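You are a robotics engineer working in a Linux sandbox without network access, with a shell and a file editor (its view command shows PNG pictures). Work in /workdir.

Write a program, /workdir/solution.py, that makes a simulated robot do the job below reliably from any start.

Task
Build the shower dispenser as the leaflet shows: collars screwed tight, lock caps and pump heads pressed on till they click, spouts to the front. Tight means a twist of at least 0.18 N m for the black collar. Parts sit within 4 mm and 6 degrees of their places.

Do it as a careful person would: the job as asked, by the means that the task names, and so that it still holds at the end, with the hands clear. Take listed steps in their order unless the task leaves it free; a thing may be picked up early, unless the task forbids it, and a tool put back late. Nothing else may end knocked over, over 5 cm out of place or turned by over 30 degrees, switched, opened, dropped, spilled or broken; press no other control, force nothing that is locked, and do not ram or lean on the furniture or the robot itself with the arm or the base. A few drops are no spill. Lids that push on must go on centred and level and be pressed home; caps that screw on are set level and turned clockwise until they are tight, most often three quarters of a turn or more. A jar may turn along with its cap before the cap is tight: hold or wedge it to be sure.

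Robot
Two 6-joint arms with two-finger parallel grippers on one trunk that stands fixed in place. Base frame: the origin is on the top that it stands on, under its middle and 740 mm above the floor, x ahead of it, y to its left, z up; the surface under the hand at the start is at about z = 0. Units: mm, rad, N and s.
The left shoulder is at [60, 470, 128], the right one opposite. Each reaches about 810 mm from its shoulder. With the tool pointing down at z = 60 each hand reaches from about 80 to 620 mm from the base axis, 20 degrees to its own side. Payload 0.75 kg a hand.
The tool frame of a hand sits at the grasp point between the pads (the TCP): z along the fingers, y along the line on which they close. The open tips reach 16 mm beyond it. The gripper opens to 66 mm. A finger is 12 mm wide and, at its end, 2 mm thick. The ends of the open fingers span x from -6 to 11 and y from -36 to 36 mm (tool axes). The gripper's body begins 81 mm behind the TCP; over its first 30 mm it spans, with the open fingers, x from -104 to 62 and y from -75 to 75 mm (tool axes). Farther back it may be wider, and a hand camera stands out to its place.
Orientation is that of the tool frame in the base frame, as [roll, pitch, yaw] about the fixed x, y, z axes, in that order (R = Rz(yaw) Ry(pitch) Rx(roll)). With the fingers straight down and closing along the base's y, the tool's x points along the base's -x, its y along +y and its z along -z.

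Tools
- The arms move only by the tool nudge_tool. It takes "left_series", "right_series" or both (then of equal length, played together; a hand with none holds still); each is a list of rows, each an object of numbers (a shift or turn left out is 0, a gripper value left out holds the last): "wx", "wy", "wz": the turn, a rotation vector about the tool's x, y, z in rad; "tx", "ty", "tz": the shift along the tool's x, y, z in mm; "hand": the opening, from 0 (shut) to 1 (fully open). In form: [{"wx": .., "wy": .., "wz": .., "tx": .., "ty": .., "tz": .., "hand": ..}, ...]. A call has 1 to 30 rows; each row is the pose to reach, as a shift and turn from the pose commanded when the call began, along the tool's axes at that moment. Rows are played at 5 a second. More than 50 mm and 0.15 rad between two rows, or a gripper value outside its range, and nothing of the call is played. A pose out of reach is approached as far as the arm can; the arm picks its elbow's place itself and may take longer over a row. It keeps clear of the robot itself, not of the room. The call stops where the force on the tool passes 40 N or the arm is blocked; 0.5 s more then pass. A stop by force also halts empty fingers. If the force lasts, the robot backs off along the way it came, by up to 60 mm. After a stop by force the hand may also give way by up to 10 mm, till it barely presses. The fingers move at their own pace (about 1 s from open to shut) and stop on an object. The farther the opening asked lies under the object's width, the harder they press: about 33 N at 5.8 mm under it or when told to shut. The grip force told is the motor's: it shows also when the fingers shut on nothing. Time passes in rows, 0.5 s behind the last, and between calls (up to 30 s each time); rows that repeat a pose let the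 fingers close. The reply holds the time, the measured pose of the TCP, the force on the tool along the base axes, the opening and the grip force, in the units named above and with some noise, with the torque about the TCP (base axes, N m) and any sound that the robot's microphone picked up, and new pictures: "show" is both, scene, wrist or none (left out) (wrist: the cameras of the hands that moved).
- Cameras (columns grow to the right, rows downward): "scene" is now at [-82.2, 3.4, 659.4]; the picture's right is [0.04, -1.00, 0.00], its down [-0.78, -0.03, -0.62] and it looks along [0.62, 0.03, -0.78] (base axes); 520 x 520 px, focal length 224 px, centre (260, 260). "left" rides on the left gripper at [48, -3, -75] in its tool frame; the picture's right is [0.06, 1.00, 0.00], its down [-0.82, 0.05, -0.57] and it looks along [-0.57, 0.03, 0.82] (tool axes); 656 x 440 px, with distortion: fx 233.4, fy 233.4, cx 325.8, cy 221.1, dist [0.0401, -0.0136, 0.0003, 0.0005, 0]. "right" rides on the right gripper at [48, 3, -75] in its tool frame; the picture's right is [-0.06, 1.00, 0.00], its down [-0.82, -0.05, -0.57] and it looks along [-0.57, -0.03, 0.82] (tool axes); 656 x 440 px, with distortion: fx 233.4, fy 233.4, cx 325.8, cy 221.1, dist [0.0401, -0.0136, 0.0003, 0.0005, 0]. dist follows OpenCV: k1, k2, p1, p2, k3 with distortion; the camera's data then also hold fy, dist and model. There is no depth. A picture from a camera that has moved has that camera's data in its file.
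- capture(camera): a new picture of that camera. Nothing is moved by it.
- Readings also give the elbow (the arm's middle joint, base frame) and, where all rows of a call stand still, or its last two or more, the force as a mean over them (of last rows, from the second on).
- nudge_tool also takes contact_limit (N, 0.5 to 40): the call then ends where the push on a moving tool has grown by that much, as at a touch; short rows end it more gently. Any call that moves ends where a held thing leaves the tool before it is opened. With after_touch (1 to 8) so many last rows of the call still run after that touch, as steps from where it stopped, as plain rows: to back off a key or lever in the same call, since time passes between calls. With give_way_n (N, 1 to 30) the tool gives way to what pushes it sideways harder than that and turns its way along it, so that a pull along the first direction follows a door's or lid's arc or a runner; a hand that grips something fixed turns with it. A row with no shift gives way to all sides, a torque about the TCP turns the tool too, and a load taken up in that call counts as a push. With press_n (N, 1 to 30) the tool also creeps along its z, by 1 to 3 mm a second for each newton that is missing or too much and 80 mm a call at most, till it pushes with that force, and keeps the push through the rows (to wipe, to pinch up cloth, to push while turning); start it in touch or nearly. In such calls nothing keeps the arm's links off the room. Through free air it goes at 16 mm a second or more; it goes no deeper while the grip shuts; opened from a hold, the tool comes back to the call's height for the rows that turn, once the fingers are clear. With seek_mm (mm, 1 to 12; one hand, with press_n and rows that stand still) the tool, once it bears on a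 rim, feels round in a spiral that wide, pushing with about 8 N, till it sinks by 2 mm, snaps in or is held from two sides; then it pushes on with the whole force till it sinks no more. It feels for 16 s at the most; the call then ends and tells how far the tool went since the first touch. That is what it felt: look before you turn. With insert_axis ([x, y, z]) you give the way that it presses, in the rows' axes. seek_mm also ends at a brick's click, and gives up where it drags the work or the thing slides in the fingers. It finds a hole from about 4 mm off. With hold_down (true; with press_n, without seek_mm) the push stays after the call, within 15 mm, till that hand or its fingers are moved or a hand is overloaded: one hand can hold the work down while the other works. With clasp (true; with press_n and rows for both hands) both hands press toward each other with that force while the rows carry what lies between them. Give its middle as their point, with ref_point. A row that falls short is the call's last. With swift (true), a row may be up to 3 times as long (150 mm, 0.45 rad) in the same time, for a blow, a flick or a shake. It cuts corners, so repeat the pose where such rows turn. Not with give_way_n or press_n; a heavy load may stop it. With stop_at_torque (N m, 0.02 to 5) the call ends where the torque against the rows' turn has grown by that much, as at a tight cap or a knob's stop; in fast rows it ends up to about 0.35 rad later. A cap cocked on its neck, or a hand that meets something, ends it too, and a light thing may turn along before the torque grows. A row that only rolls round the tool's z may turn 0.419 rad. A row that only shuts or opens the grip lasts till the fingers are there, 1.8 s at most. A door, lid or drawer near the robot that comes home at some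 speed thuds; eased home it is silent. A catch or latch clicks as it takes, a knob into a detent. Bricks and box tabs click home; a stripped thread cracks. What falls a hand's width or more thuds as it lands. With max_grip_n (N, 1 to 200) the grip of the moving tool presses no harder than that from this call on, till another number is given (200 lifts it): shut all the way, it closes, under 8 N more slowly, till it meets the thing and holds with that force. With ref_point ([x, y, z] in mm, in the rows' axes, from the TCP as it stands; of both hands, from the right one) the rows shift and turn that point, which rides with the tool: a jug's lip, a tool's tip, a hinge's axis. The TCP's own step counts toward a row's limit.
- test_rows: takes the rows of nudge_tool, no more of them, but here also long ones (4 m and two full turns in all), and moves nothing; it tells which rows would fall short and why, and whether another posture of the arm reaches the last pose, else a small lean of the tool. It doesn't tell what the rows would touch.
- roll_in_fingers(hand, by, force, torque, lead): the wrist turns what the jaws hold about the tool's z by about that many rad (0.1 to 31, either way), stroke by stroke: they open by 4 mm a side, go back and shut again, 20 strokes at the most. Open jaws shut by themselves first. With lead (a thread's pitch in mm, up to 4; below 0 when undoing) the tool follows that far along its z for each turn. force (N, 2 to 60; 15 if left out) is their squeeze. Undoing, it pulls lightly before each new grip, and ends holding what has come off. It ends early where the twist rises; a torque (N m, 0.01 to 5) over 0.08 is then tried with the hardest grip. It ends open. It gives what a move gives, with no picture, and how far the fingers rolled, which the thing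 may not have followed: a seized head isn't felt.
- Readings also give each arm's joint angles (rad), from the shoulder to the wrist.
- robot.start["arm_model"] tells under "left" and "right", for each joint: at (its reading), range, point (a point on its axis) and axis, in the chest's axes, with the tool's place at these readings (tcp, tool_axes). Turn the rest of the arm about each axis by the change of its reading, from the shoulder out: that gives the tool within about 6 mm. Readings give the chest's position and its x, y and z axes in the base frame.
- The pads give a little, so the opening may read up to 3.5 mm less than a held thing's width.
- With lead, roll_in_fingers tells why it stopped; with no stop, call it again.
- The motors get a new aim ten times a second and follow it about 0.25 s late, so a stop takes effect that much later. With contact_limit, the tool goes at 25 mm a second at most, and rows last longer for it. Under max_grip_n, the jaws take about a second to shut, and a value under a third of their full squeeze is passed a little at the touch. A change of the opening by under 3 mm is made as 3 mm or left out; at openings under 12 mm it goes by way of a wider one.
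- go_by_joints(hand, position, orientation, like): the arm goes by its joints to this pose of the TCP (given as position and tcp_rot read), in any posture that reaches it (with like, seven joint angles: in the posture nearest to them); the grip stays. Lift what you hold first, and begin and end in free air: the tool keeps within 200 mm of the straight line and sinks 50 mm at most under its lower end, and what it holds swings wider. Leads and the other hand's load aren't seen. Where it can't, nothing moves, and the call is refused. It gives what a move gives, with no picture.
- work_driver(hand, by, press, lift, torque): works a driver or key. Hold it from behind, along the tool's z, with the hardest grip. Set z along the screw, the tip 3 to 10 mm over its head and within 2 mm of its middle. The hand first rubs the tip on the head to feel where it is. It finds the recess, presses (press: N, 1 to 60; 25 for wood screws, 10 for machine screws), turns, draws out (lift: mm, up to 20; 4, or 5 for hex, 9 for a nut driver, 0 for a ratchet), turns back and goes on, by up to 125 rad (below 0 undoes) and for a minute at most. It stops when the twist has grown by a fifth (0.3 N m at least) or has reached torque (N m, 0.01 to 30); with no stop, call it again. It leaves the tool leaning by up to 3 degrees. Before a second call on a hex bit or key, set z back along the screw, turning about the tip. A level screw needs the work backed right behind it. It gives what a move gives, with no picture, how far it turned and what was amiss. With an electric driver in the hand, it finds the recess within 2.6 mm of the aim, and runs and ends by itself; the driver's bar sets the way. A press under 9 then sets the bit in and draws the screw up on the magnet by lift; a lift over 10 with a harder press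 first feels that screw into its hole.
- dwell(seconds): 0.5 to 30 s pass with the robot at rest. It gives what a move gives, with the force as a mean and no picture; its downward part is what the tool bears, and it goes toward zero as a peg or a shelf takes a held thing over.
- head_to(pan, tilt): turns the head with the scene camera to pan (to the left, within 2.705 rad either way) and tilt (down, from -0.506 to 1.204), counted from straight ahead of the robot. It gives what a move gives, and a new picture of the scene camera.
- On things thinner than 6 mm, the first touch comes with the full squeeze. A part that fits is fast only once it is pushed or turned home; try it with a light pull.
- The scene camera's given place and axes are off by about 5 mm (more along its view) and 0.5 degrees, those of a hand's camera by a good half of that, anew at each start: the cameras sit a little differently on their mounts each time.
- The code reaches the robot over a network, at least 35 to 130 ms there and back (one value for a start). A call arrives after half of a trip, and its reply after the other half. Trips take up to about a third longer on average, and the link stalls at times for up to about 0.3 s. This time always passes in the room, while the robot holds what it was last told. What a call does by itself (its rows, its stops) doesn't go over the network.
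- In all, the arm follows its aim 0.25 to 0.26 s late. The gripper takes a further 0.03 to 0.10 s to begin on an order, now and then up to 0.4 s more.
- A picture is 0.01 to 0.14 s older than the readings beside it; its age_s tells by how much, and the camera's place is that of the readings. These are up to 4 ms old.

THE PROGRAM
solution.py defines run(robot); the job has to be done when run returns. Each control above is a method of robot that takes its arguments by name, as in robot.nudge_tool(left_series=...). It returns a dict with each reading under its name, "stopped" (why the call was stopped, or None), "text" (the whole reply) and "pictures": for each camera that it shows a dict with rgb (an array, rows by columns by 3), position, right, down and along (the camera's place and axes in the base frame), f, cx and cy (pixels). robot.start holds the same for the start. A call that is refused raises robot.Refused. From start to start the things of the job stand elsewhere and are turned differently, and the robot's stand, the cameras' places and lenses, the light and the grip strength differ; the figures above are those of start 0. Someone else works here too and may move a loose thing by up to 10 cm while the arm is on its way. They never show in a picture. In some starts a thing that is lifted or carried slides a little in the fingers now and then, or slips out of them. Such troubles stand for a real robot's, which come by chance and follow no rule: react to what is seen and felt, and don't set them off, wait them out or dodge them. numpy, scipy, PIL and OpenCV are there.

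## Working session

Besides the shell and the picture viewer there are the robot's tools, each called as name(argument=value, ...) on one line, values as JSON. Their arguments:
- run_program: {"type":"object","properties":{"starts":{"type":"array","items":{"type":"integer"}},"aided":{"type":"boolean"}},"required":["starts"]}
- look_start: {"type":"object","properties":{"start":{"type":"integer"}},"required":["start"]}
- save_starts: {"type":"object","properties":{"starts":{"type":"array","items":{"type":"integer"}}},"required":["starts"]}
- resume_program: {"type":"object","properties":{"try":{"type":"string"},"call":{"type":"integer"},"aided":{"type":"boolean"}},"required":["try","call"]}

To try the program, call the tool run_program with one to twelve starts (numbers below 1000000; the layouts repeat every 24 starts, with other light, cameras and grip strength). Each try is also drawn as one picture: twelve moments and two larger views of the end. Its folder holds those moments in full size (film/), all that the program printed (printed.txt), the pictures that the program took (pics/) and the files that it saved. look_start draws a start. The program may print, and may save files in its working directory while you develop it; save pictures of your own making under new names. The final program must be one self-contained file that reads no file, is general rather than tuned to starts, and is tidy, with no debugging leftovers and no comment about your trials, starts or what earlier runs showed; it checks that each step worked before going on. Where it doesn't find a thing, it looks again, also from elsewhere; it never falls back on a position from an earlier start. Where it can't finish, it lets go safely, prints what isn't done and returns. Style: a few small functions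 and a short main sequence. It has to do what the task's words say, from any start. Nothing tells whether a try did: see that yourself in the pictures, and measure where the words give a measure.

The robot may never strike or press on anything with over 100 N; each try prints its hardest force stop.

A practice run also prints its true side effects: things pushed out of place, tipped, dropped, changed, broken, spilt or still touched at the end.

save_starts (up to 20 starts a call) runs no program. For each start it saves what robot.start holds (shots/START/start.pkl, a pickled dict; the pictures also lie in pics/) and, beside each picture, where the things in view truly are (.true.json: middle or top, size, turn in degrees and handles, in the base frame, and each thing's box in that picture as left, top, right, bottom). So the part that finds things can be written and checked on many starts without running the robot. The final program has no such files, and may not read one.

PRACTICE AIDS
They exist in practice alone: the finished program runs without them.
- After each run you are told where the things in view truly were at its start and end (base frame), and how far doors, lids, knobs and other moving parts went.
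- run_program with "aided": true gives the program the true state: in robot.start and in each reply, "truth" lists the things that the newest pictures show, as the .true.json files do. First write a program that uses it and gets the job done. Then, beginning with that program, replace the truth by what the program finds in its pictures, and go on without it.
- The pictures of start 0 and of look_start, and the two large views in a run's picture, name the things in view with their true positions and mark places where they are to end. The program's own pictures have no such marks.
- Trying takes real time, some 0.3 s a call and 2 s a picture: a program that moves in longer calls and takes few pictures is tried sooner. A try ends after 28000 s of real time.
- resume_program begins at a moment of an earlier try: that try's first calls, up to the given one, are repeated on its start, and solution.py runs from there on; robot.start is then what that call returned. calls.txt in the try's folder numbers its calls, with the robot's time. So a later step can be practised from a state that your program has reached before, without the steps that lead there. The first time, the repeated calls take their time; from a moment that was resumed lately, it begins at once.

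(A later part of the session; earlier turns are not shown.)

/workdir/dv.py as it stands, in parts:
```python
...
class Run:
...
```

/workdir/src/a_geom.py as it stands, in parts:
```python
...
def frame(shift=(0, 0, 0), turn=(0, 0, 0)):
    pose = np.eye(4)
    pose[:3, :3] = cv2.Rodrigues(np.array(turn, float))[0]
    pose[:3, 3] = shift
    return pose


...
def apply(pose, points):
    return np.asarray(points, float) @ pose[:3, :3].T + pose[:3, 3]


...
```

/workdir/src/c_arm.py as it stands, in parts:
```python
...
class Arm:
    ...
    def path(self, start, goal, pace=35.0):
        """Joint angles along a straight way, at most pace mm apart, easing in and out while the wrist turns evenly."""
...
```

```bash
cd /workdir && export OMP_NUM_THREADS=1 OPENBLAS_NUM_THREADS=1; cat t84.py t82.py sh.py; sed -n 1,114p src/z_hooks.py | head -60; ./lg 022_start88 "HEARD|LOWER|PRESS|LINE_UP|TAKE|INSPECT" 1100 1160 20 150;  ./lg 022_start88 "HEARD|LOWER|PRESS|LINE_UP|TAKE|INSPECT|KEEP" 1364 1500 30 150
```

```text
from dv import *
import re
for run in sorted(sum([glob.glob('runs/%s*'%a) for a in sys.argv[2:]],[])):
    R=Run(os.path.basename(run)); head=False
    def true(n):
        r=R.D['calls'][n-1][2]
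        if side+'_position' not in r: return -1
        tcp=np.array(r[side+'_position']); H=[t for t in r.get('truth',[]) if sys.argv[1] in t['name']]
        return min(H,key=lambda t:norm(np.array(t['centre'])-tcp))['tilt'] if H else -1
    for l in open(run+'/dev.txt'):
        if not l.startswith('['): continue
        n=int(l[1:].split()[0])
        if ' TAKE ' in l and 'TROUBLE' not in l:
            head=sys.argv[1] in l and 'relay' not in l; side='left' if 'left' in l else 'right'; tk=side[0]+re.search(r'tilt (\d+)',l).group(1); k=0
            if head: print('\n',run[-2:],n,tk,'take',true(n-2),true(n),end=' ')
        if head and ' LINE_UP ' in l: a=true(n)
        if head and ' LOWER ' in l and k<5: k+=1; print('%d>%d'%(a,true(n)),end=' ')
        if head and ' INSPECT ' in l: print('END',true(n),end='')
from dv import *
R=Run(sys.argv[1]); a,b=int(sys.argv[2]),int(sys.argv[3]); side=sys.argv[4]
L={}
for l in open(R.dir+'/dev.txt'):
    if l.startswith('[') and ('in_hand' in l or ' fit ' not in l): L.setdefault(int(l[1:].split()[0]),[]).append(l.split('] ',1)[1].strip()[:75])
last=None
for n in range(a,b+1):
    r=R.D['calls'][n-1][2]
    if side+'_position' not in r: continue
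    tcp=np.array(r[side+'_position']); H=[t for t in r.get('truth',[]) if 'head' in t['name']]
    H=min(H,key=lambda t:norm(np.array(t['centre'])-tcp)) if H else None
    s=(H['centre'],H['yaw'],H.get('tilt')) if H else None
    if s!=last or n in L: print(n,s,'tool yaw %.1f'%np.degrees(r[side+'_tcp_rot'][2]),'w',r[side+'_width'],L.get(n,[''])[0])
    last=s
print(H)
# sh.py RUN scale cropw croph cols fit...   (a+b overlays two fits of one view)
from dv import *
a=sys.argv[1:]; sc=float(a[1]); crop=(int(a[2]),int(a[3])) if int(a[2]) else None; ims=[]; RS={}
for x in a[5:]:
    run=a[0]
    if ':' in x: st,x=x.split(':'); run=a[0].split('_')[0]+'_start'+st
    R=RS.get(run) or RS.setdefault(run,Run(run)); S=[]
    for i in x.split('+'): v,s,f=R.fit(int(i)); S+=placed(s,f['move']); v0=v if len(S)==len(s) else v0
    ims.append(overlay(v0,S,scale=sc,crop=crop,text='%s %s m%.2f'%(x,f['file'],f['match']),flip='scene' not in f['file'],spacing=4))
sheet(ims,int(a[4]))


# ================= DEV HOOKS
import pickle, traceback, time as _time, sys as _sys
np.set_printoptions(precision=2, suppress=True, linewidth=220)
DEV = dict(calls=[], fits=[], moves=[], notes=[])
_LOGF = open("dev.txt", "w")
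def dlog(*a):
    t = DEV["calls"][-1][2].get("time",0) if DEV["calls"] else 0
    print("[%d %.0f]" % (len(DEV["calls"]), t), *a, file=_LOGF, flush=True)
class Proxy:
    def __init__(s, r): s.r = r; s.start = r.start; s.Refused = r.Refused; DEV["start"] = s.strip(r.start, 0)
    def strip(s, rep, n):
        for c, p in rep.get("pictures", {}).items(): p["file"] = "%03d_%s" % (n, c)
        out = dict(rep); out["pictures"] = {c: {k: v for k, v in p.items() if k != "rgb"} for c, p in rep.get("pictures", {}).items()}
        return out
    def __getattr__(s, name):
        def call(**kw):
            rep = getattr(s.r, name)(**kw)
            DEV["calls"].append((name, kw, s.strip(rep, len(DEV["calls"]) + 1)))
            if rep.get("stopped"): dlog("STOP", name, rep["stopped"][:150])
            if "heard" in rep: dlog("HEARD", rep["heard"])
            if "out of reach" in rep["text"]: dlog("REACH", [l for l in rep["text"].splitlines() if "out of reach" in l])
            return rep
        return call
_vi = View.__init__
def _vinit(self, picture, *a, **k):
    _vi(self, picture, *a, **k); self.file = picture.get("file")
View.__init__ = _vinit
_SEEN = {}
def _raw(solids): return [_SEEN.setdefault(s.points.tobytes(), (s.points.astype(np.float32), s.planes.astype(np.float32), s.edges, s.normals.astype(np.float32), s.bores)) for s in solids]
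_fi = Fit.__init__
def _finit(self, view, solids, pivot, spread, hiders=(), *a, **k):
    _fi(self, view, solids, pivot, spread, hiders, *a, **k)
    f = _sys._getframe(1)
    while f.f_code.co_name in ("<genexpr>", "<listcomp>"): f = f.f_back
    who = f.f_code.co_name + "<" + f.f_back.f_code.co_name
    if who.startswith("find_mount") or who.startswith("fitted") and (f.f_locals["share"] == 1 or "scene" in view.file or self.match < 0.4): return
    DEV["fits"].append(dict(who=who, file=view.file, pose=view.pose, solids=_raw(solids), hiders=_raw([*hiders, *view.hiders]), pivot=pivot, spread=spread, move=self.move, match=self.match, step=self.step, fill=self.fill, count=self.count))
    if not who.startswith(("fitted", "calibrate")): dlog("   fit", len(DEV["fits"]) - 1, who, view.file, self.step * [1, 1, 1, 57.3, 57.3, 57.3], "m %.2f n %d f %.2f" % (self.match, self.count, self.fill))
Fit.__init__ = _finit
_af = Arm.follow
def _follow(self, path, push=0.0, free=True, **o):
    q0, trim = self.joints, self.trim.copy(); done = _af(self, path, push, free, **o)
    DEV["moves"].append(dict(n=len(DEV["calls"]), side=self.side, who=_sys._getframe(1).f_code.co_name, q0=q0, want=path[-1], q=self.joints, aim=self.aim, way=self.way, trim=trim, push=push, free=free, done=done, lost=self.lost, rows=len(path), errors=self.errors))
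    return done
Arm.follow = _follow
def _trace(owner, name, fmt):
    f = owner[name] if isinstance(owner, dict) else getattr(owner, name)
    def g(*a, **k):
        try: r = f(*a, **k)
        except Trouble as e: dlog(name.upper(), "TROUBLE", e); raise
        try: dlog(name.upper(), fmt(r, *a, **k))
        except ZeroDivisionError: pass
        except Exception as e: dlog(name.upper(), "fmt", e)
        return r
    owner.__setitem__(name, g) if isinstance(owner, dict) else setattr(owner, name, g)
def _p(T): return "(%.1f %.1f %.1f | %.1f %.1f %.1f)" % (*T[:3, 3], *(57.3 * twist(upright(0, 0, 0, -yaw_of(T)) @ T)[3:5]), 57.3 * yaw_of(T))
def _g(a, b): return "(%.1f %.1f %.1f | %.1f %.1f %.1f)" % tuple(gap(a, b) * [1, 1, 1, 57.3, 57.3, 57.3])
_G = globals()
[1104 1929] LINE_UP pump head z 8.5 bias [0. 0. 0.] miss (0.3 1.3 0.3 | 0.1 0.3 -0.0)
[1106 1933] LOWER -1.1 rim 4 floor -2 r 0 off (0.3 -0.3 -1.1 | 0.2 -0.3 -0.3) F [3.0, 7.4, 7.5]
[1125 1974] TAKE pump head left tilt 0 cost 1.2 w 19.4
[1133 1989] LINE_UP pump head z 13.3 bias [-1.05 -3.86  0.  ] miss (-0.2 0.4 -0.4 | 0.0 0.4 0.0)
[1134 1991] LOWER 7.8 rim 8.8 floor -2.0 r 0 off (1.1 -0.0 7.8 | 0.7 0.6 0.0) F [-4.8, 8.2, 1.4]
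[1146 2005] LINE_UP pump head z 13.3 bias [ 0.46 -0.12 -1.04] miss (-0.9 0.7 3.2 | 0.1 -0.0 -0.1)
[1147 2007] LOWER 8.0 rim 8.8 floor -2.0 r 0 off (-0.0 0.2 8.0 | 1.0 0.5 -0.1) F [-5.1, 8.6, 2.7]
[1152 2013] LINE_UP pump head z 13.3 bias [ 0.46 -0.12 -1.04] miss (-0.3 -0.0 -0.8 | -0.1 -0.1 -0.0)
[1155 2029] LOWER 7.8 rim 8.8 floor -2.0 r 2.5 off (0.5 -0.8 7.8 | 0.3 0.3 0.1) F [-1.3, 3.0, 5.3]
[1373 2359] HEARD pop
[1375 2361] TAKE pump head right tilt 0 cost 1.3 w 19.4
[1383 2376] LINE_UP pump head z 13.3 bias [ 0.69 -3.94  0.  ] miss (-0.3 -0.4 -0.6 | -0.1 0.1 -0.2)
[1384 2378] LOWER 10.0 rim 8.8 floor -2.0 r 0 off (0.4 0.8 10.0 | -0.1 0.1 -0.2) F [-3.2, -4.9, 7.1]
[1395 2391] LINE_UP pump head z 13.3 bias [-0.58 -0.08  1.16] miss (-0.4 -0.0 -0.6 | 0.1 -0.1 0.1)
[1396 2393] LOWER 7.4 rim 8.8 floor -2.0 r 0 off (0.1 0.5 7.4 | -0.3 0.2 0.0) F [-1.7, -2.6, 3.2]
[1403 2401] LINE_UP pump head z 13.3 bias [-0.58 -0.09  1.16] miss (0.2 -0.4 0.1 | -0.0 -0.3 -0.1)
[1406 2418] LOWER 8.8 rim 8.8 floor -2.0 r 2.5 off (1.2 0.3 8.8 | -0.5 -0.1 -0.2) F [-2.9, -4.7, 5.6]
[1426 2441] LINE_UP pump head z 13.3 bias [-2.08 -0.28  1.16] miss (0.1 0.3 0.0 | 0.0 -0.3 0.1)
[1430 2458] LOWER 5.7 rim 8.8 floor -2.0 r 2.5 off (0.3 -0.0 5.7 | 0.6 -0.3 -0.1) F [8.7, 13.0, 6.6]
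[1434 2463] HEARD snap
[1434 2463] PRESS True off (-0.1 0.2 -0.7 | 0.0 0.5 -0.2) 6:5.7 10:3.9 13:3.7 16:-0.7
[1436 2465] KEEP_STRAIGHT (-2.5 -1.5 0.2 | 0.2 0.6 1.1)
[1441 2472] INSPECT pump head (0.1 2.0 136.2 | -0.0 -0.0 0.2)
[1449 2491] TAKE TROUBLE no hand can get at the pump head
[1462 2553] TAKE pump head right tilt 0 cost 0.3 w 19.8
[1468 2565] LINE_UP pump head z 13.3 bias [ 0.43 -3.98  0.  ] miss (0.0 -0.1 0.6 | 0.0 -0.3 0.1)
[1469 2568] LOWER 9.6 rim 8.8 floor -2.0 r 0 off (0.5 0.3 9.6 | -0.3 0.0 0.1) F [-3.7, -5.9, 5.7]
[1478 2578] LINE_UP pump head z 13.3 bias [-0.37 -0.04  0.77] miss (-0.9 -0.7 0.2 | -0.4 0.1 -0.1)
[1481 2583] LOWER 3.3 rim 8.8 floor -2.0 r 0 off (0.0 0.6 3.3 | 0.4 -0.3 -0.1) F [1.7, 1.9, 15.3]
[1483 2585] HEARD snap
[1483 2585] PRESS True off (-0.8 -0.7 -0.0 | -0.2 0.3 -0.2) 6:3.3 10:-0.0
[1485 2587] KEEP_STRAIGHT (-1.3 -0.6 0.0 | -0.4 0.7 0.1)
[1490 2594] INSPECT pump head (-1.6 -79.3 136.1 | -0.0 -0.0 0.1)
```

```bash
cd /workdir && export OMP_NUM_THREADS=1 OPENBLAS_NUM_THREADS=1; python3 t82.py 022_start88 1112 1280 left | cut -c1-150 | awk 'NR>1{k=$2$3$4$5$6; if(k!=p)print; p=k}' | head -50; python3 t82.py 022_start88 1366 1376 right | cut -c1-150; python3 t83.py head 022 | cut -c1-170 | head -40
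```

```text
1115 ([184.0, -2.0, 11.0], -88.0, 0) tool yaw 163.0 w 65.9 LOCATE pump head (201.5 -1.1 -0.0 | 0.0 0.0 3.0) [(539, 0.52), (540, 0.4), 
1123 ([184.0, -1.0, 11.0], -88.0, 0) tool yaw 166.5 w 19.4 
1124 ([184.0, -2.0, 29.0], -88.0, 0) tool yaw 166.5 w 19.4 
1125 ([184.0, -2.0, 30.0], -88.0, 0) tool yaw 166.5 w 19.4 fit 542 in_hand<take 1125_left [ 0.17 -0.06 -0.02  0.    0.   -0.63] m 0.44
1126 ([323.0, 30.0, 167.0], -90.0, 0) tool yaw 164.0 w 19.4 
1128 ([323.0, 26.0, 162.0], -90.0, 1) tool yaw 163.9 w 19.4 
1129 ([321.0, 25.0, 162.0], -90.0, 1) tool yaw 163.9 w 19.4 
1130 ([321.0, 26.0, 163.0], -90.0, 1) tool yaw 163.9 w 19.4 
1131 ([322.0, 26.0, 161.0], -90.0, 1) tool yaw 163.9 w 19.4 
1133 ([321.0, 27.0, 161.0], -90.0, 1) tool yaw 163.6 w 19.4 LINE_UP pump head z 13.3 bias [-1.05 -3.86  0.  ] miss (-0.2 0.4 -0.4 | 0.0
1134 ([322.0, 26.0, 156.0], -90.0, 1) tool yaw 163.6 w 19.4 LOWER 7.8 rim 8.8 floor -2.0 r 0 off (1.1 -0.0 7.8 | 0.7 0.6 0.0) F [-4.8, 
1135 ([323.0, 26.0, 163.0], -90.0, 1) tool yaw 163.6 w 19.4 
1137 ([324.0, 30.0, 161.0], -90.0, 1) tool yaw 163.7 w 19.4 
1138 ([323.0, 30.0, 162.0], -91.0, 0) tool yaw 163.5 w 19.4 
1139 ([322.0, 31.0, 158.0], -89.0, 0) tool yaw 163.5 w 19.4 
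1141 ([323.0, 29.0, 158.0], -90.0, 1) tool yaw 162.5 w 19.4 
1143 ([323.0, 29.0, 159.0], -91.0, 0) tool yaw 162.1 w 19.4 
1144 ([323.0, 30.0, 160.0], -90.0, 0) tool yaw 162.4 w 19.4 
1145 ([324.0, 30.0, 160.0], -90.0, 1) tool yaw 162.4 w 19.4 
1146 ([323.0, 31.0, 161.0], -91.0, 1) tool yaw 162.2 w 19.4 LINE_UP pump head z 13.3 bias [ 0.46 -0.12 -1.04] miss (-0.9 0.7 3.2 | 0.1 
1147 ([323.0, 30.0, 153.0], -91.0, 1) tool yaw 162.2 w 19.4 LOWER 8.0 rim 8.8 floor -2.0 r 0 off (-0.0 0.2 8.0 | 1.0 0.5 -0.1) F [-5.1,
1148 ([324.0, 30.0, 161.0], -91.0, 1) tool yaw 162.2 w 19.4 
1150 ([323.0, 29.0, 159.0], -91.0, 0) tool yaw 162.2 w 19.4 
1151 ([323.0, 30.0, 162.0], -91.0, 0) tool yaw 162.2 w 19.4 
1152 ([323.0, 29.0, 157.0], -91.0, 0) tool yaw 162.2 w 19.4 LINE_UP pump head z 13.3 bias [ 0.46 -0.12 -1.04] miss (-0.3 -0.0 -0.8 | -0
1153 ([323.0, 28.0, 154.0], -91.0, 0) tool yaw 162.2 w 19.4 
1154 ([323.0, 30.0, 153.0], -90.0, 1) tool yaw 162.2 w 19.4 
1155 ([324.0, 29.0, 152.0], -90.0, 1) tool yaw 162.3 w 19.4 LOWER 7.8 rim 8.8 floor -2.0 r 2.5 off (0.5 -0.8 7.8 | 0.3 0.3 0.1) F [-1.3
1156 ([324.0, 29.0, 160.0], -90.0, 1) tool yaw 162.2 w 19.4 
1158 ([323.0, 29.0, 160.0], -91.0, 1) tool yaw 162.1 w 19.4 
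1159 ([322.0, 29.0, 160.0], -90.0, 0) tool yaw 162.5 w 19.4 
1160 ([321.0, 30.0, 159.0], -91.0, 0) tool yaw 162.1 w 19.4 
1161 ([322.0, 30.0, 159.0], -91.0, 0) tool yaw 162.1 w 19.4 
1163 ([322.0, 29.0, 160.0], -90.0, 0) tool yaw 162.4 w 19.4 
1164 ([322.0, 29.0, 159.0], -90.0, 0) tool yaw 162.4 w 19.4 
1165 ([323.0, 30.0, 158.0], -91.0, 1) tool yaw 162.1 w 19.4 
1166 ([322.0, 30.0, 159.0], -91.0, 0) tool yaw 162.1 w 19.4 LINE_UP pump head z 13.3 bias [-0.98  0.29 -1.04] miss (0.1 0.5 0.5 | 0.0 -
1167 ([323.0, 29.0, 153.0], -91.0, 1) tool yaw 162.1 w 19.4 
1168 ([322.0, 30.0, 153.0], -91.0, 1) tool yaw 162.1 w 19.4 
1169 ([323.0, 29.0, 153.0], -91.0, 1) tool yaw 162.2 w 19.4 LOWER 7.7 rim 8.8 floor -2.0 r 2.5 off (1.0 -0.0 7.7 | 0.6 0.5 -0.0) F [-0.
1170 ([323.0, 29.0, 161.0], -91.0, 1) tool yaw 162.2 w 19.4 
1172 ([325.0, 28.0, 160.0], -90.0, 1) tool yaw 162.2 w 19.4 
1173 ([325.0, 28.0, 159.0], -91.0, 1) tool yaw 162.2 w 19.4 
1174 ([325.0, 28.0, 159.0], -90.0, 1) tool yaw 162.2 w 19.4 fit 580 in_hand<place 1174_left [-0.48 -0.24 -0.01 -0.   -0.   -0.26] m 0.5
1175 ([326.0, 28.0, 156.0], -90.0, 1) tool yaw 162.2 w 19.4 
1176 ([325.0, 28.0, 156.0], -91.0, 4) tool yaw 162.2 w 19.4 
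1177 ([326.0, 28.0, 156.0], -91.0, 4) tool yaw 162.3 w 19.4 LOWER 10.0 rim 8.8 floor -2.0 r 2.5 off (1.0 -0.7 10.0 | 0.4 0.1 -0.1) F [-
1178 ([327.0, 27.0, 163.0], -91.0, 4) tool yaw 162.3 w 19.4 
1180 ([325.0, 27.0, 161.0], -91.0, 3) tool yaw 161.6 w 19.4 
1181 ([324.0, 27.0, 161.0], -91.0, 3) tool yaw 161.5 w 19.4 
1366 ([184.0, -2.0, 11.0], -87.0, 0) tool yaw -155.6 w 65.9 LOCATE pump head (201.7 -1.0 -0.0 | 0.0 0.0 1.5) [(655, 0.57), (656, 0.5)]
1373 ([184.0, -1.0, 11.0], -87.0, 0) tool yaw -153.0 w 19.4 HEARD pop
1374 ([184.0, -1.0, 29.0], -87.0, 0) tool yaw -153.2 w 19.4 
1375 ([184.0, -1.0, 29.0], -87.0, 0) tool yaw -153.2 w 19.4 fit 657 in_hand<take 1375_right [-0.57  0.07 -0.01 -0.    0.   -0.3 ] m 0.3
1376 ([326.0, -52.0, 166.0], -88.0, 0) tool yaw -155.7 w 19.4 
{'name': 'pump head', 'centre': [326.0, -52.0, 166.0], 'size': [21.0, 43.0, 21.0], 'yaw': -88.0, 'tilt': 0, 'foot_top_z': [155.0, 177.0]}
72 948 l0 T h 5.5 (0.2 -0.3)->(-0.3 0.1 -0.8 | 0.1 -0.1 -0.1) n 4 tilt [1, 1, 1, 1, 0] yaw -91.0 -91.0
72 990 r12 T h 5.7 (-0.2 -0.4)->(-3.8 -0.7 -1.1 | -0.1 1.3 0.1) n 4 tilt [1, 1, 1, 2, 3] yaw -89.0 -89.0
75 877 l0 T h 5.7 (0.4 0.5)->(-0.8 0.8 0.2 | 0.1 0.6 0.2) n 3 tilt [1, 1, 1, 1] yaw -91.0 -91.0
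75 995 l12 T h 5.4 (-0.7 0.2)->(-4.3 0.5 0.5 | -0.1 1.6 0.4) n 2 tilt [1, 1, 2] yaw -90.0 -90.0
75 1050 r0 T h 5.9 (0.1 -0.3)->(-0.6 0.8 -0.1 | 0.3 0.8 -0.2) n 4 tilt [0, 0, 1, 1, 1] yaw -89.0 -89.0
76 923 r0 T h 5.9 (0.0 -0.6)->(0.2 0.3 -0.2 | -0.0 0.0 0.1) n 4 tilt [1, 1, 1, 1, 1] yaw -90.0 -90.0
76 1060 r0 T h 3.8 (0.0 0.2)->(-0.5 -0.2 0.4 | 0.1 0.1 -0.2) n 3 tilt [1, 1, 1, 1] yaw -89.0 -89.0
76 1100 r12 T h 0.0 (-0.1 -0.0)->(-0.1 -0.0 0.0 | 0.2 -0.2 0.2) n 0 tilt [1] yaw -91.0 -91.0
82 1010 r12 T h 6.2 (-0.9 -0.7)->(-3.1 -0.4 0.2 | 0.0 1.5 -0.5) n 3 tilt [1, 1, 1, 2] yaw -90.0 -91.0
82 1093 r0 T h 5.4 (-0.9 -0.8)->(-3.1 -0.6 0.9 | 0.0 1.0 -0.1) n 3 tilt [0, 0, 1, 1] yaw -89.0 -89.0
82 1129 r0 T h 3.3 (0.4 0.3)->(-1.7 0.0 -0.1 | 0.0 0.4 -0.1) n 2 tilt [1, 0, 0] yaw -90.0 -90.0
86 932 r0 T h 5.8 (0.0 -0.2)->(-0.4 -2.7 1.0 | -0.7 -0.2 0.1) n 3 tilt [1, 1, 1, 1] yaw -91.0 -91.0
86 978 r0 T h 0.1 (0.4 0.3)->(0.4 0.3 0.1 | 0.2 -0.3 -0.1) n 0 tilt [0] yaw -89.0 -89.0
86 1095 r0 T h 0.2 (0.7 -0.3)->(0.7 -0.3 0.2 | 0.2 -0.4 -0.1) n 0 tilt [0] yaw -89.0 -89.0
87 926 l12 T h 4.2 (0.2 0.3)->(-3.1 0.5 0.6 | -0.2 1.4 0.3) n 2 tilt [0, 1, 2] yaw -91.0 -91.0
87 1039 l12 T h 5.2 (-0.2 1.3)->(-2.6 1.1 -0.8 | -0.4 1.9 0.8) n 3 tilt [1, 2, 2, 1] yaw -90.0 -90.0
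87 1208 r12 T h 5.2 (0.0 -0.4)->(-1.3 -0.1 -0.4 | 0.2 1.1 -0.3) n 3 tilt [1, 1, 1, 1] yaw -90.0 -90.0
88 1211 l0 F h 6.2 (0.5 -0.0)->(0.0 0.5 3.4 | 0.1 -0.1 0.1) n 4 tilt [4, 4, 5, 5, 5] yaw -91.0 -91.0
88 1270 l12 T h 5.6 (0.4 -0.1)->(-2.9 -0.8 -0.4 | -0.5 1.5 0.2) n 3 tilt [0, 1, 1, 0] yaw -89.0 -89.0
88 1434 r0 T h 5.7 (0.3 -0.0)->(-0.1 0.2 -0.7 | 0.0 0.5 -0.2) n 4 tilt [2, 2, 2, 2, 1] yaw -90.0 -90.0
88 1483 r0 T h 3.3 (0.0 0.6)->(-0.8 -0.7 -0.0 | -0.2 0.3 -0.2) n 2 tilt [0, 0, 1] yaw -90.0 -90.0
93 937 l12 T h 4.6 (-0.8 -0.1)->(-4.0 0.2 1.0 | -0.2 1.7 0.5) n 3 tilt [3, 2, 1, 2] yaw -90.0 -90.0
93 1017 l12 T h 5.7 (-0.7 0.3)->(-3.1 0.1 -0.3 | -0.2 1.6 0.4) n 3 tilt [1, 1, 1, 1] yaw -90.0 -89.0
93 1122 r0 T h 4.7 (-0.2 -0.8)->(-0.2 -0.2 -0.7 | -0.3 0.2 -0.1) n 3 tilt [0, 0, 0, 0] yaw -90.0 -90.0
```

View /workdir/runs/022_start88/film.png

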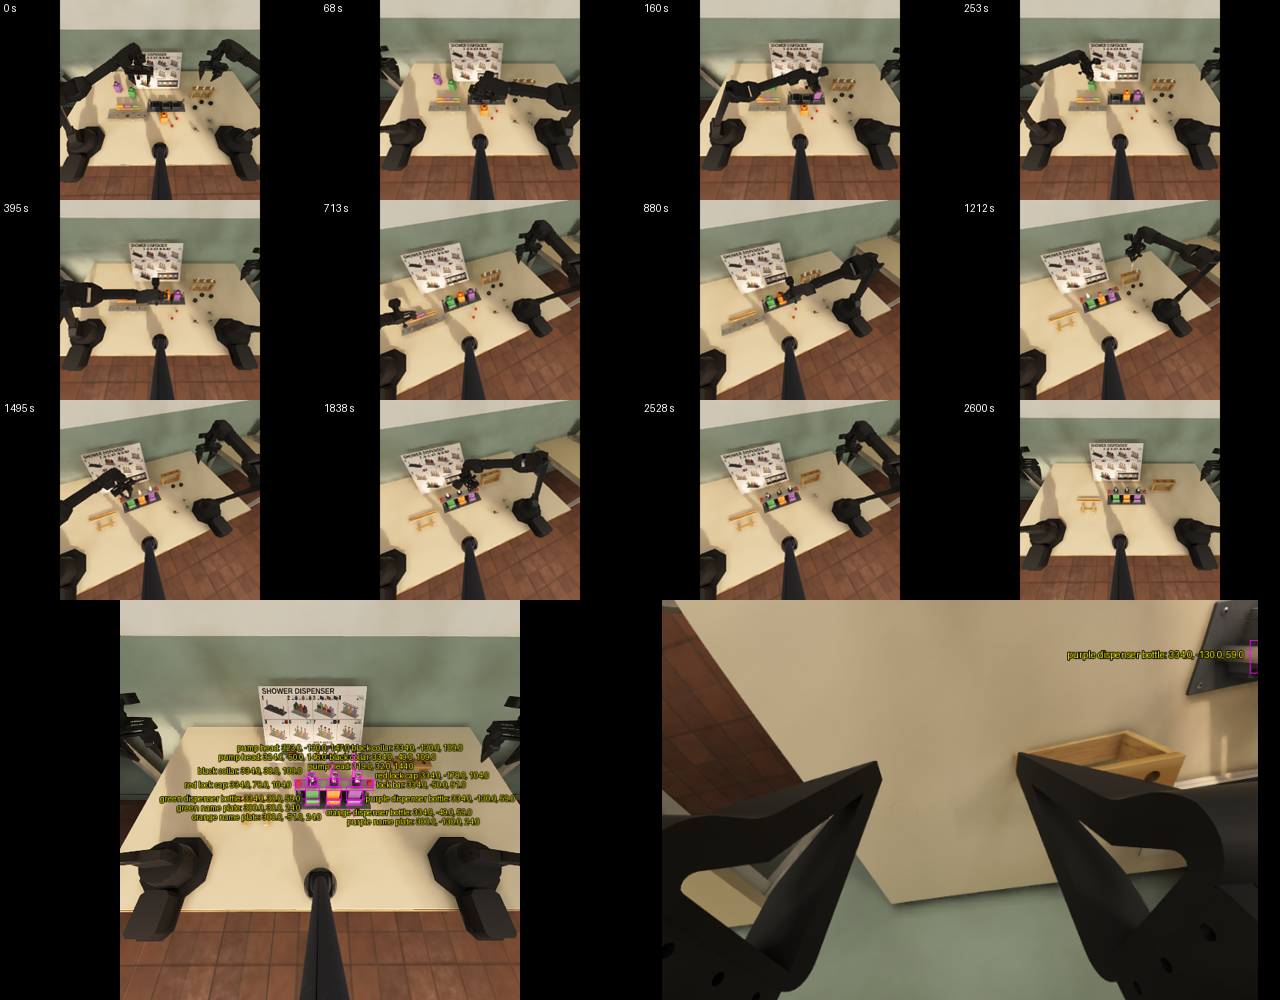

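```bash
cd /workdir && export OMP_NUM_THREADS=1 OPENBLAS_NUM_THREADS=1; cat dv.py | head -70; cat > t92.py <<'E'
from dv import *
R=Run('022_start88')
for n in range(1358,1378):
    name,kw,r=R.D['calls'][n-1]
    H=[t for t in r.get('truth',[]) if 'head' in t['name'] and t['centre'][2]>120 and t['centre'][1]>10]
    tool=frame(r['right_position'],Rotation.from_euler('xyz',r['right_tcp_rot']).as_rotvec()) if 'right_position' in r else None
    tip=apply(inv(tool),(301.5,30,150.5)) if tool is not None else None
    print(n,name,r.get('right_position'),np.degrees(r['right_tcp_rot']).round(0),r.get('right_width'),r.get('right_force'),[(h['centre'],h['tilt']) for h in H],tip.round(0),r.get('heard'))
E
python3 t92.py | cut -c1-190
```

```text
# dev helpers
import sys,glob,pickle,json,time,os
for f in sorted(glob.glob('/workdir/src/[a-y]_*.py')): exec(compile(open(f).read(),f,'exec'))
np.set_printoptions(precision=2,suppress=True,linewidth=200)
def pic(f):
    d=json.load(open(f+'.json')); d['rgb']=cv2.imread(f+'.png')[...,::-1]; return d
def overlay(view,solids,hiders=(),scale=1,gamma=.7,crop=None,text='',flip=True,spacing=3.):
    im=(255*(view.rgb.clip(0,255)/255)**gamma).astype(np.uint8)[...,::-1]
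    uv=view.project(outline(view,solids,hiders,None,spacing)[0]) if len(solids) else np.zeros((0,2))
    o=np.zeros(2)
    if crop is not None:
        c=(uv.min(0)+uv.max(0))/2 if len(uv) else view.size/2; h=np.array(crop)
        o=np.clip(c-h/2,0,view.size-h).astype(int); im=im[o[1]:o[1]+h[1],o[0]:o[0]+h[0]]
    im=cv2.resize(im,None,fx=scale,fy=scale,interpolation=cv2.INTER_CUBIC)
    for u in (uv-o+.5)*scale-.5: cv2.circle(im,tuple(np.rint(u).astype(int).tolist()),int(scale>=2),(255,255,0),-1)
    if flip: im=im[::-1,::-1].copy()
    cv2.putText(im,text,(4,14),0,.45,(0,0,255),1)
    return im
def sheet(ims,cols,name='a'):
    H=max(i.shape[0] for i in ims);W=max(i.shape[1] for i in ims)
    ims=[cv2.copyMakeBorder(i,0,H-i.shape[0]+2,0,W-i.shape[1]+2,cv2.BORDER_CONSTANT) for i in ims]
    while len(ims)%cols: ims.append(ims[0]*0)
    cv2.imwrite(f'/workdir/v/{name}.png',np.vstack([np.hstack(ims[i:i+cols]) for i in range(0,len(ims),cols)]))
def _mk(x):
    o=Solid(); o.points,o.planes,o.edges,o.normals=x[0].astype(float),x[1].astype(float),x[2],x[3].astype(float); o.bores=x[4] if len(x)>4 else []; return o
class Fake:
    def __init__(s,start): s.start=start
    def nudge_tool(s,**k): return s.rep
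class Run:
    def __init__(s,name):
        s.dir=glob.glob(f'/workdir/runs/{name}')[0]; s.D=pickle.load(open(s.dir+'/dev.pkl','rb')); s.P={}; s.rep={}
        for c in('left','right','scene'):
            fs=sorted(glob.glob(f'{s.dir}/pics/*_{c}.png'),key=lambda f:int(os.path.basename(f).split('_')[0]))
            rs=[r for r in [s.D['start']]+[x[2] for x in s.D['calls']] if c in r['pictures']]
            if len(fs)!=len(rs): print('count differs',c,len(fs),len(rs))
            for f,r in zip(fs,rs): s.P[r['pictures'][c]['file']]=(f,r['pictures'][c]); s.rep[r['pictures'][c]['file']]=r
    def picture(s,file): f,d=s.P[file]; return dict(d,rgb=cv2.imread(f)[...,::-1])
    def reply(s,file): return dict(s.rep[file],pictures={file.split('_')[1]:s.picture(file)})
    def fit(s,i):
        f=s.D['fits'][i]; mk=lambda L:[_mk(x) for x in L]
        return View(s.picture(f['file']),f['pose'],mk(f['hiders'])),mk(f['solids']),f
    def show(s,i,**k):
        v,S,f=s.fit(i); return overlay(v,placed(S,f['move']),text='%d %s m%.2f'%(i,f['file'],f['match']),flip='scene' not in f['file'],**k)
def bench_at(R,n):
    c,name,d=[s for s in R.D['snaps'] if s[0]<=n][-1]
    b=Bench(Fake(R.D['start'])); K={k.name:k for k in [BASE,*LAID_OUT]}; things=[Thing(K[m],p,s,sure=u) for m,p,s,u,_ in d['things']]; stacks={}
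    for t,x in zip(things,d['things']):
        if x[4]: t.stack=stacks.setdefault(tuple(x[4]),[things[i] for i in x[4]])
    i,j=d['n']; b.built,b.fixed,b.loose=things[:i],things[i:i+j],things[i+j:]; b.stands={K[k]:[Solid(p) for p in v] for k,v in d['stands'].items()}
    for a,x in zip(b.arms,d['arms']): a.__dict__.update(x); a.load=None if x['load'] is None else things[x['load']]; a.read(R.D['calls'][c-1][2])
    return b
1358 nudge_tool [190.0, -0.4, 28.1] [-177.  -13. -108.] 39.2 [-1.9, -5.7, -2.7] [([323.0, 30.0, 147.0], 1)] [ -34. -103. -129.] None
1359 nudge_tool [189.6, -1.8, 18.9] [-177.  -14. -108.] 39.2 [-0.7, -2.2, 2.6] [([323.0, 30.0, 147.0], 1)] [ -31. -103. -139.] None
1360 nudge_tool [190.0, -0.9, 17.4] [-178.  -13. -108.] 38.9 [0.3, 1.8, 2.2] [([323.0, 30.0, 147.0], 1)] [ -32. -102. -140.] None
1361 nudge_tool [190.5, -1.1, 17.8] [-178.  -13. -108.] 38.9 [-1.0, -4.1, -1.6] [([323.0, 30.0, 147.0], 1)] [ -32. -102. -139.] None
1362 nudge_tool [190.5, -0.9, 18.0] [-178.  -13. -108.] 51.8 [-0.8, -3.9, 0.0] [([323.0, 30.0, 147.0], 1)] [ -32. -102. -139.] None
1363 nudge_tool [190.9, 1.4, 64.6] [-178.  -12. -108.] 51.8 [0.8, 3.1, -4.5] [([323.0, 30.0, 147.0], 1)] [ -42. -100.  -93.] None
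1364 nudge_tool [191.1, 1.3, 65.6] [-178.  -12. -108.] 65.9 [-0.5, 0.4, -4.6] [([323.0, 30.0, 147.0], 1)] [ -42. -100.  -92.] None
1365 nudge_tool [201.5, -1.9, 79.1] [-177.    2. -156.] 65.9 [0.3, 0.4, 3.2] [([323.0, 30.0, 147.0], 1)] [-106.  -16.  -67.] None
1366 nudge_tool [201.5, -2.0, 78.8] [-177.    2. -156.] 65.9 [-0.4, 1.1, 3.1] [([323.0, 30.0, 147.0], 1)] [-107.  -16.  -68.] None
1367 nudge_tool [201.4, -2.4, 77.5] [-177.    2. -156.] 33.1 [-1.9, -3.6, 1.0] [([323.0, 30.0, 147.0], 1)] [-107.  -15.  -69.] None
1368 nudge_tool [201.2, -1.4, 40.1] [-178.    2. -154.] 33.1 [-0.9, 1.7, 5.3] [([325.0, 30.0, 146.0], 3)] [-107.  -21. -106.] None
1369 nudge_tool [201.7, -2.1, 38.2] [-177.    2. -153.] 33.1 [-2.5, -8.2, 2.4] [([325.0, 31.0, 146.0], 4)] [-107.  -22. -108.] None
1370 nudge_tool [198.9, 0.6, 25.9] [-178.    2. -153.] 33.1 [-3.3, 1.9, 9.2] [([324.0, 32.0, 145.0], 21)] [-109.  -26. -120.] None
1371 nudge_tool [197.9, 0.2, 23.4] [-178.    2. -153.] 33.1 [-1.4, 2.1, 9.1] [([324.0, 32.0, 144.0], 26)] [-110.  -26. -122.] None
1372 nudge_tool [197.5, -0.9, 21.2] [-177.    2. -153.] 33.1 [-4.0, -2.5, 2.3] [([323.0, 31.0, 144.0], 34)] [-110.  -26. -125.] None
1373 nudge_tool [197.6, -2.3, 17.5] [-177.    1. -153.] 19.4 [-4.1, -4.3, 4.6] [([322.0, 31.0, 144.0], 44)] [-110.  -25. -130.] pop
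1374 nudge_tool [197.3, -1.6, 35.6] [-177.    1. -153.] 19.4 [0.0, 0.6, -5.6] [([319.0, 32.0, 144.0], 41)] [-109.  -25. -112.] None
1375 nudge_tool [197.3, -1.5, 36.1] [-177.    1. -153.] 19.4 [-0.5, 0.9, -4.7] [([319.0, 32.0, 144.0], 41)] [-109.  -25. -111.] None
1376 nudge_tool [338.6, -52.4, 173.5] [-177.    0. -156.] 19.4 [9.0, 14.1, 4.5] [([319.0, 32.0, 144.0], 41)] [ 0. 92. 17.] None
1377 nudge_tool [338.9, -52.3, 172.9] [-177.    1. -156.] 19.4 [9.1, 14.9, 3.4] [([319.0, 32.0, 144.0], 41)] [ 0. 92. 17.] None
```

```bash
cd /workdir && export OMP_NUM_THREADS=1 OPENBLAS_NUM_THREADS=1; cat > t93.py <<'E'
from dv import *
import re
for run in sorted(sum([glob.glob('runs/%s*'%a) for a in sys.argv[1:]],[])):
    R=Run(os.path.basename(run)); head=False
    def true(n):
        r=R.D['calls'][n-1][2]
        tcp=np.array(r[side+'_position']); H=[t for t in r.get('truth',[]) if 'head' in t['name']]
        h=min(H,key=lambda t:norm(np.array(t['centre'])-tcp)) if H else None
        return h['centre'][2] if h else -1, tcp[2]
    for l in open(run+'/dev.txt'):
        if not l.startswith('['): continue
        n=int(l[1:].split()[0])
        if ' TAKE ' in l and 'TROUBLE' not in l:
            head='pump head' in l and 'relay' not in l; side='left' if 'left' in l else 'right'; tk=side[0]+re.search(r'tilt (-?\d+)',l).group(1); z0=None
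            if head: print('\n',run[-2:],n,tk,end=' ')
        if head and ' LOWER ' in l:
            left=float(l.split('LOWER')[1].split()[0]); t,z=true(n)
            if z0 is None: z0=z; print('probe %.1f T%d'%(left,t),end=' |')
            else: print(' %.1f raw%.1f T%d'%(left,z-z0+8.8,t),end=',')
        if head and 'PRESS' in l: print(l.split()[3][0],end='')
E
python3 t93.py 022 | cut -c1-210; cat src/c_arm.py | sed -n 95,271p
```

```text
 72 921 l0 probe 6.4 T156 | 5.5 raw5.4 T152,T
 72 965 r12 probe 7.7 T156 | 5.7 raw5.9 T153,T
 75 860 l0 probe 8.6 T156 | 5.7 raw5.7 T152,T
 75 927 l12 probe 10.0 T156 | 8.7 raw8.8 T156, 9.0 raw8.8 T156, 8.9 raw8.8 T155, 5.4 raw5.4 T152,T
 75 1019 r0 probe 9.4 T155 | 5.9 raw5.8 T153,T
 76 893 r0 probe 8.8 T156 | 5.9 raw5.9 T153,T
 76 1036 r0 probe 10.0 T156 | 3.8 raw4.1 T151,T
 76 1079 r12 probe 7.7 T156 | 0.0 raw-0.5 T147,T
 82 972 r12 probe 9.3 T156 | 8.9 raw8.9 T156, 6.2 raw6.1 T153,T
 82 1028 r0 probe 8.8 T156 | 7.1 raw7.1 T154, 7.7 raw6.1 T153, 10.3 raw8.9 T155, 5.4 raw5.4 T152,T
 82 1111 r0 probe 8.0 T156 | 3.3 raw3.5 T150,T
 86 909 r0 probe 8.9 T155 | 5.8 raw5.7 T152,T
 86 952 r0 probe 9.8 T156 | 0.1 raw0.2 T147,T
 86 1072 r0 probe 7.4 T156 | 0.2 raw0.7 T147,T
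 87 897 l12 probe 11.4 T155 | 4.2 raw3.9 T151,T
 87 973 l12 probe 10.2 T155 | 7.1 raw7.1 T154, 7.3 raw6.2 T153, 7.2 raw6.0 T153, 11.6 raw8.9 T156, 5.2 raw5.7 T152,T
 87 1126 r12 probe 9.5 T155 | 7.2 raw6.3 T153, 8.0 raw5.9 T153, 10.6 raw8.7 T155, 8.7 raw8.8 T155, 8.9 raw8.6 T155, 5.2 raw5.6 T152,T
 88 1125 l0 probe 7.8 T156 | 8.0 raw7.9 T153, 7.8 raw7.6 T152, 7.7 raw7.8 T153, 10.0 raw10.2 T156, 10.3 raw10.6 T156, 6.2 raw7.9 T154,F 2.6 raw-133.4 T12,
 88 1242 l12 probe 7.8 T156 | 5.6 raw5.9 T153,T
 88 1375 r0 probe 10.0 T155 | 7.4 raw7.2 T154, 8.8 raw8.7 T156, 5.7 raw5.6 T153,T
 88 1462 r0 probe 9.6 T156 | 3.3 raw3.2 T150,T
 93 890 l12 probe 9.0 T156 | 8.6 raw8.9 T156, 4.6 raw5.1 T150,T
 93 982 l12 probe 9.5 T156 | 8.4 raw8.7 T156, 5.7 raw6.0 T152,T
 93 1091 r0 probe 8.3 T156 | 8.6 raw8.7 T156, 4.7 raw4.6 T151,T
    def read(self, reply):
        """Takes in a reply. The joint readings are coarse, so they are refined with the pose reading."""
        joints = self.zeros + self.signs * np.delete(reply[self.side + "_joint angles"], 2)
        pose, rates = self.chain(joints)
        told = frame(reply[self.side + "_position"], Rotation.from_euler("xyz", reply[self.side + "_tcp_rot"]).as_rotvec())
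        weighted = rates.T * np.repeat([1e-4, 1.0], 3)
        self.joints = joints + np.linalg.solve(weighted @ rates + np.eye(6), weighted @ gap(pose, told))
        self.width, self.reply = reply[self.side + "_width"], reply
        self.sounds += reply.get("heard", "")
        if self.load:
            self.load.pose = self.pose @ self.held

    def lag(self, joints, way):
        """How far the command has to lead each joint against friction and sag, as it moves the given way."""
        lever = -self.chain(joints)[1][2] / 1000
        ahead = np.array([2.8, 9.6 - 27.7 * lever[1] + 33.3 * lever[4], 1.3, 2.9, 2.1, 3.0]) / 1000 + self.trim[0]
        behind = np.array([-2.8, 3.7 - 102 * lever[1] + 66.5 * lever[4], -13.5, -2.9, -4.4 - 19.5 * lever[4], -3.0]) / 1000 + self.trim[1]
        return (ahead * (1 + way) + behind * (1 - way)) / 2

    def rows(self, aims):
        """Rows that lead through the commanded joint angles, each within the limits of a step."""
        path, last = [], self.aim
        for aim in aims:
            step = gap(self.chain(last)[0], self.chain(aim)[0])
            count = int(max(norm(step[:3]) / 42, norm(step[3:]) / 0.13)) + 1
            path += [last + (aim - last) * (k + 1) / count for k in range(count)]
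            last = aim
        return path

    def series(self, path):
        origin = inv(self.chain(self.aim)[0])
        return [dict(zip(("tx", "ty", "tz", "wx", "wy", "wz"), twist(origin @ self.chain(aim)[0]).tolist())) for aim in path]

    def permits(self, tool):
        """Whether the robot lets the arm come down to a tool pose; close to its shoulder, it is asked."""
        key = (tool.round(2) + 0).tobytes()
        if key not in self.permitted and norm(tool[:2, 3] - self.shoulder[:2]) < 230:
            inward = (self.shoulder - tool[:3, 3]) * (1, 1, 0)
            above = upright(*(2 * inward / norm(inward))[:2], 150) @ tool
            path = self.path(self.pose, above)[::-3][:20][::-1] + self.plumb(above, -153, 40)
            self.permitted[key] = "short" not in self.robot.test_rows(**{self.side + "_series": self.series(path)})["text"]
        return self.permitted.get(key, True)

    def play(self, aims, opening=None, **limits):
        """Sends commanded joint angles to the arm; tells whether it got through them all."""
        path = self.rows(aims)
        for first in range(0, len(path), 30):
            part = path[first:first + 30]
            series = self.series(part)
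            for row in series if opening is not None else ():
                row["hand"] = min(1.0, opening / OPEN)
            self.read(self.robot.nudge_tool(**{self.side + "_series": series}, **limits))
            self.aim = part[-1]
            if self.reply["stopped"] or "out of reach" in self.reply["text"]:
                self.aim, self.lost = self.joints, True
                if self.load and self.width < self.load.kind.width - 6:
                    raise Trouble(f"the {self.load.kind.name} slipped out of the fingers")
                return False
        return True

    def follow(self, path, push=0.0, free=True, **options):
        """Goes through joint angles, bearing down with the push (N). In free air the lag's trim is learnt."""
        last, aims, self.way = self.joints, [], np.zeros(6)
        for joints in path:
            self.way = np.clip(self.way + (joints - last) / 0.0015, -1, 1)
            aims.append(joints + self.lag(joints, self.way) - push * self.chain(joints)[1][2] / STIFFNESS)
            last = joints
        done = self.play(aims, **options)
        if done and free and not self.lost:
            driven = np.array([self.way == 1, self.way == -1])
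            self.trim += driven * (0.4 * np.clip(last - self.joints, -0.005, 0.005) - 0.25 * self.trim)
        return done

    def path(self, start, goal, pace=35.0):
        """Joint angles along a straight way, at most pace mm apart, easing in and out while the wrist turns evenly."""
        ends = np.array([self.joints_for(start), self.joints_for(goal)])
        length = max(norm(gap(start, goal)[:3]) / pace, np.abs(ends[1] - ends[0]).max() / 0.13)
        path = []
        for time in np.linspace(0, 1, int(1.5 * length) + 4)[1:]:
            share = time * time * (3 - 2 * time)
            pose = self.pose_at((1 - share, share) @ ends, self.errors)
            point = (1 - share) * start[:3, 3] + share * goal[:3, 3]
            swings = [np.arctan2(*(p - self.shoulder)[1::-1]) for p in (pose[:3, 3], point)]
            path.append(self.joints_for(self.within_reach(shifted(pose, np.r_[point - pose[:3, 3], 0, 0, swings[1] - swings[0]]))))
        return path

    def plumb(self, start, rise, pace=8.0):
        """Joint angles along a way straight up or down."""
        times = np.linspace(0, 1, int(1.5 * abs(rise) / pace) + 3)[1:]
        return [self.joints_for(self.within_reach(raised(start, rise * t * t * (3 - 2 * t)))) for t in times]

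    def rates(self, point):
        """How a point of the tool shifts, and the tool turns, with each joint."""
        pose, rates = self.chain(self.joints + self.errors[:6])
        return np.vstack([rates[:3] + np.cross(rates[3:].T, pose[:3, :3] @ point).T, rates[3:]])

    def arc(self, point):
        """How the shoulder alone moves a point of the tool, for each mm that it sinks."""
        rate = self.rates(point)[:3, 1]
        return rate / -rate[2]

    def swirl(self, depth, radius):
        """Lowers the hand by the shoulder alone, as the jerks of the other heavy joints would throw it sideways.

        Meanwhile the wrist swings the load round in a spiral that grows to the radius, so that it slips off a rim.
        """
        self.way = np.eye(6)[1]
        start, rates, aims = self.joints + self.lag(self.joints, self.way), self.rates(self.held[:3, 3]), []
        for time in np.linspace(0, 1, 73 if radius else 9)[1:]:
            aside = apply(upright(0, 0, 0, 18 * np.pi * time), (radius * min(1.2 * time, 1, 16 - 16 * time), 0, 0))
            aims.append(start + np.r_[0, -depth * time / rates[2, 1], 0, np.linalg.solve(rates[[0, 1, 5], 3:], aside)])
        return self.play(aims)

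    def go(self, path):
        """A move through free air."""
        if not self.follow(path):
            raise Trouble(f"the {self.side} arm was stopped: {self.reply['stopped']}")

    def settle(self, goal, point=(0, 0, 0), within=0.5, turn=0.01, tries=4):
        """Brings a point of the tool to where the goal has it; the light wrist joints take the finest steps."""
        goal = self.within_reach(goal)
        for _ in range(tries):
            miss = gap(self.pose @ frame(point), goal @ frame(point))
            if norm(miss[:2]) < within and abs(miss[2]) < 3 * within and norm(miss[3:]) < turn:
                return
            step = self.joints_for(goal) - self.joints
            if np.abs(step).max() < 0.03:
                weights = np.array([1, 1, 0.33, *[within / turn] * 3])
                used = (np.abs(step) > 0.0035) | (np.arange(6) > 2)
                step = np.linalg.lstsq(weights[:, None] * self.rates(point) * used, weights * miss, rcond=None)[0]
            self.follow([self.joints + share * step for share in (0.5, 0.85, 1)])

    def regain(self):
        """Tells the arm its command afresh, in free air, after a call that left it unknown."""
        if self.lost:
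            aim = self.joints + self.lag(self.joints, self.way)
            pose = self.chain(aim)[0]
            with suppress(self.robot.Refused):
                self.read(self.robot.go_by_joints(hand=self.side, position=pose[:3, 3].tolist(), like=self.reply[self.side + "_joint angles"],
                                                  orientation=Rotation.from_matrix(pose[:3, :3]).as_euler("xyz").tolist()))
                self.aim, self.lost = aim, False

    def grip(self, opening):
        self.play([self.aim], opening)

    def view(self, picture, joints):
        tool = self.pose_at(joints, self.errors)
        fingers = [Solid(points) for piece in (FINGER, KNUCKLE) for points in both_fingers(piece, self.width)]
        return View(picture, tool @ self.mount, placed(fingers, tool))

    def look(self):
        self.play([self.aim], show="wrist")
        return self.view(self.reply["pictures"][self.side], self.joints)

    def find_mount(self, pictures):
        """Fixes the camera's place on the hand from the open fingers' edges in these pictures."""
        lines = [Solid(lines=both_fingers(line, self.width)) for line in FINGER_LINES]
        drawn = MOUNTS[self.side]
        fits = [Fit(View(picture, drawn), lines, drawn, (4, 4, 4, 0.003, 0.003, 0.003)) for picture in pictures]
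        step = np.median([fit.step for fit in fits if fit.match > 0.6] or [np.zeros(6)], axis=0)
        self.mount = drawn @ inv(frame(step[:3], step[3:]))

    def learn(self, joints, view, fit, pivot):
        """Refines the joint offsets with a view, taken at these joints, in which the base was fitted about the pivot."""
        noise = fit.covariance + np.diag(np.array([0.6, 0.6, 0.6, 0.003, 0.003, 0.003]) ** 2)
        self.sightings.append((joints, inv(pivot) @ fit.move @ pivot, inv(pivot) @ view.pose, pivot, inv(np.linalg.cholesky(noise))))
        self.calibrate()

    def calibrate(self):
        spread = np.array([0.04, 0.03, 0.03, 0.03, 0.04, 0.04, 12, 12, 5])

        def misses(errors):
            seen = [weights @ twist(inv(pivot) @ self.pose_at(joints, errors) @ self.mount @ inv(camera) @ move)
                    for joints, move, camera, pivot, weights in self.sightings]
            return np.r_[np.ravel(seen), errors / spread]

        self.errors = least_squares(misses, self.errors, loss="soft_l1", x_scale=spread).x
```

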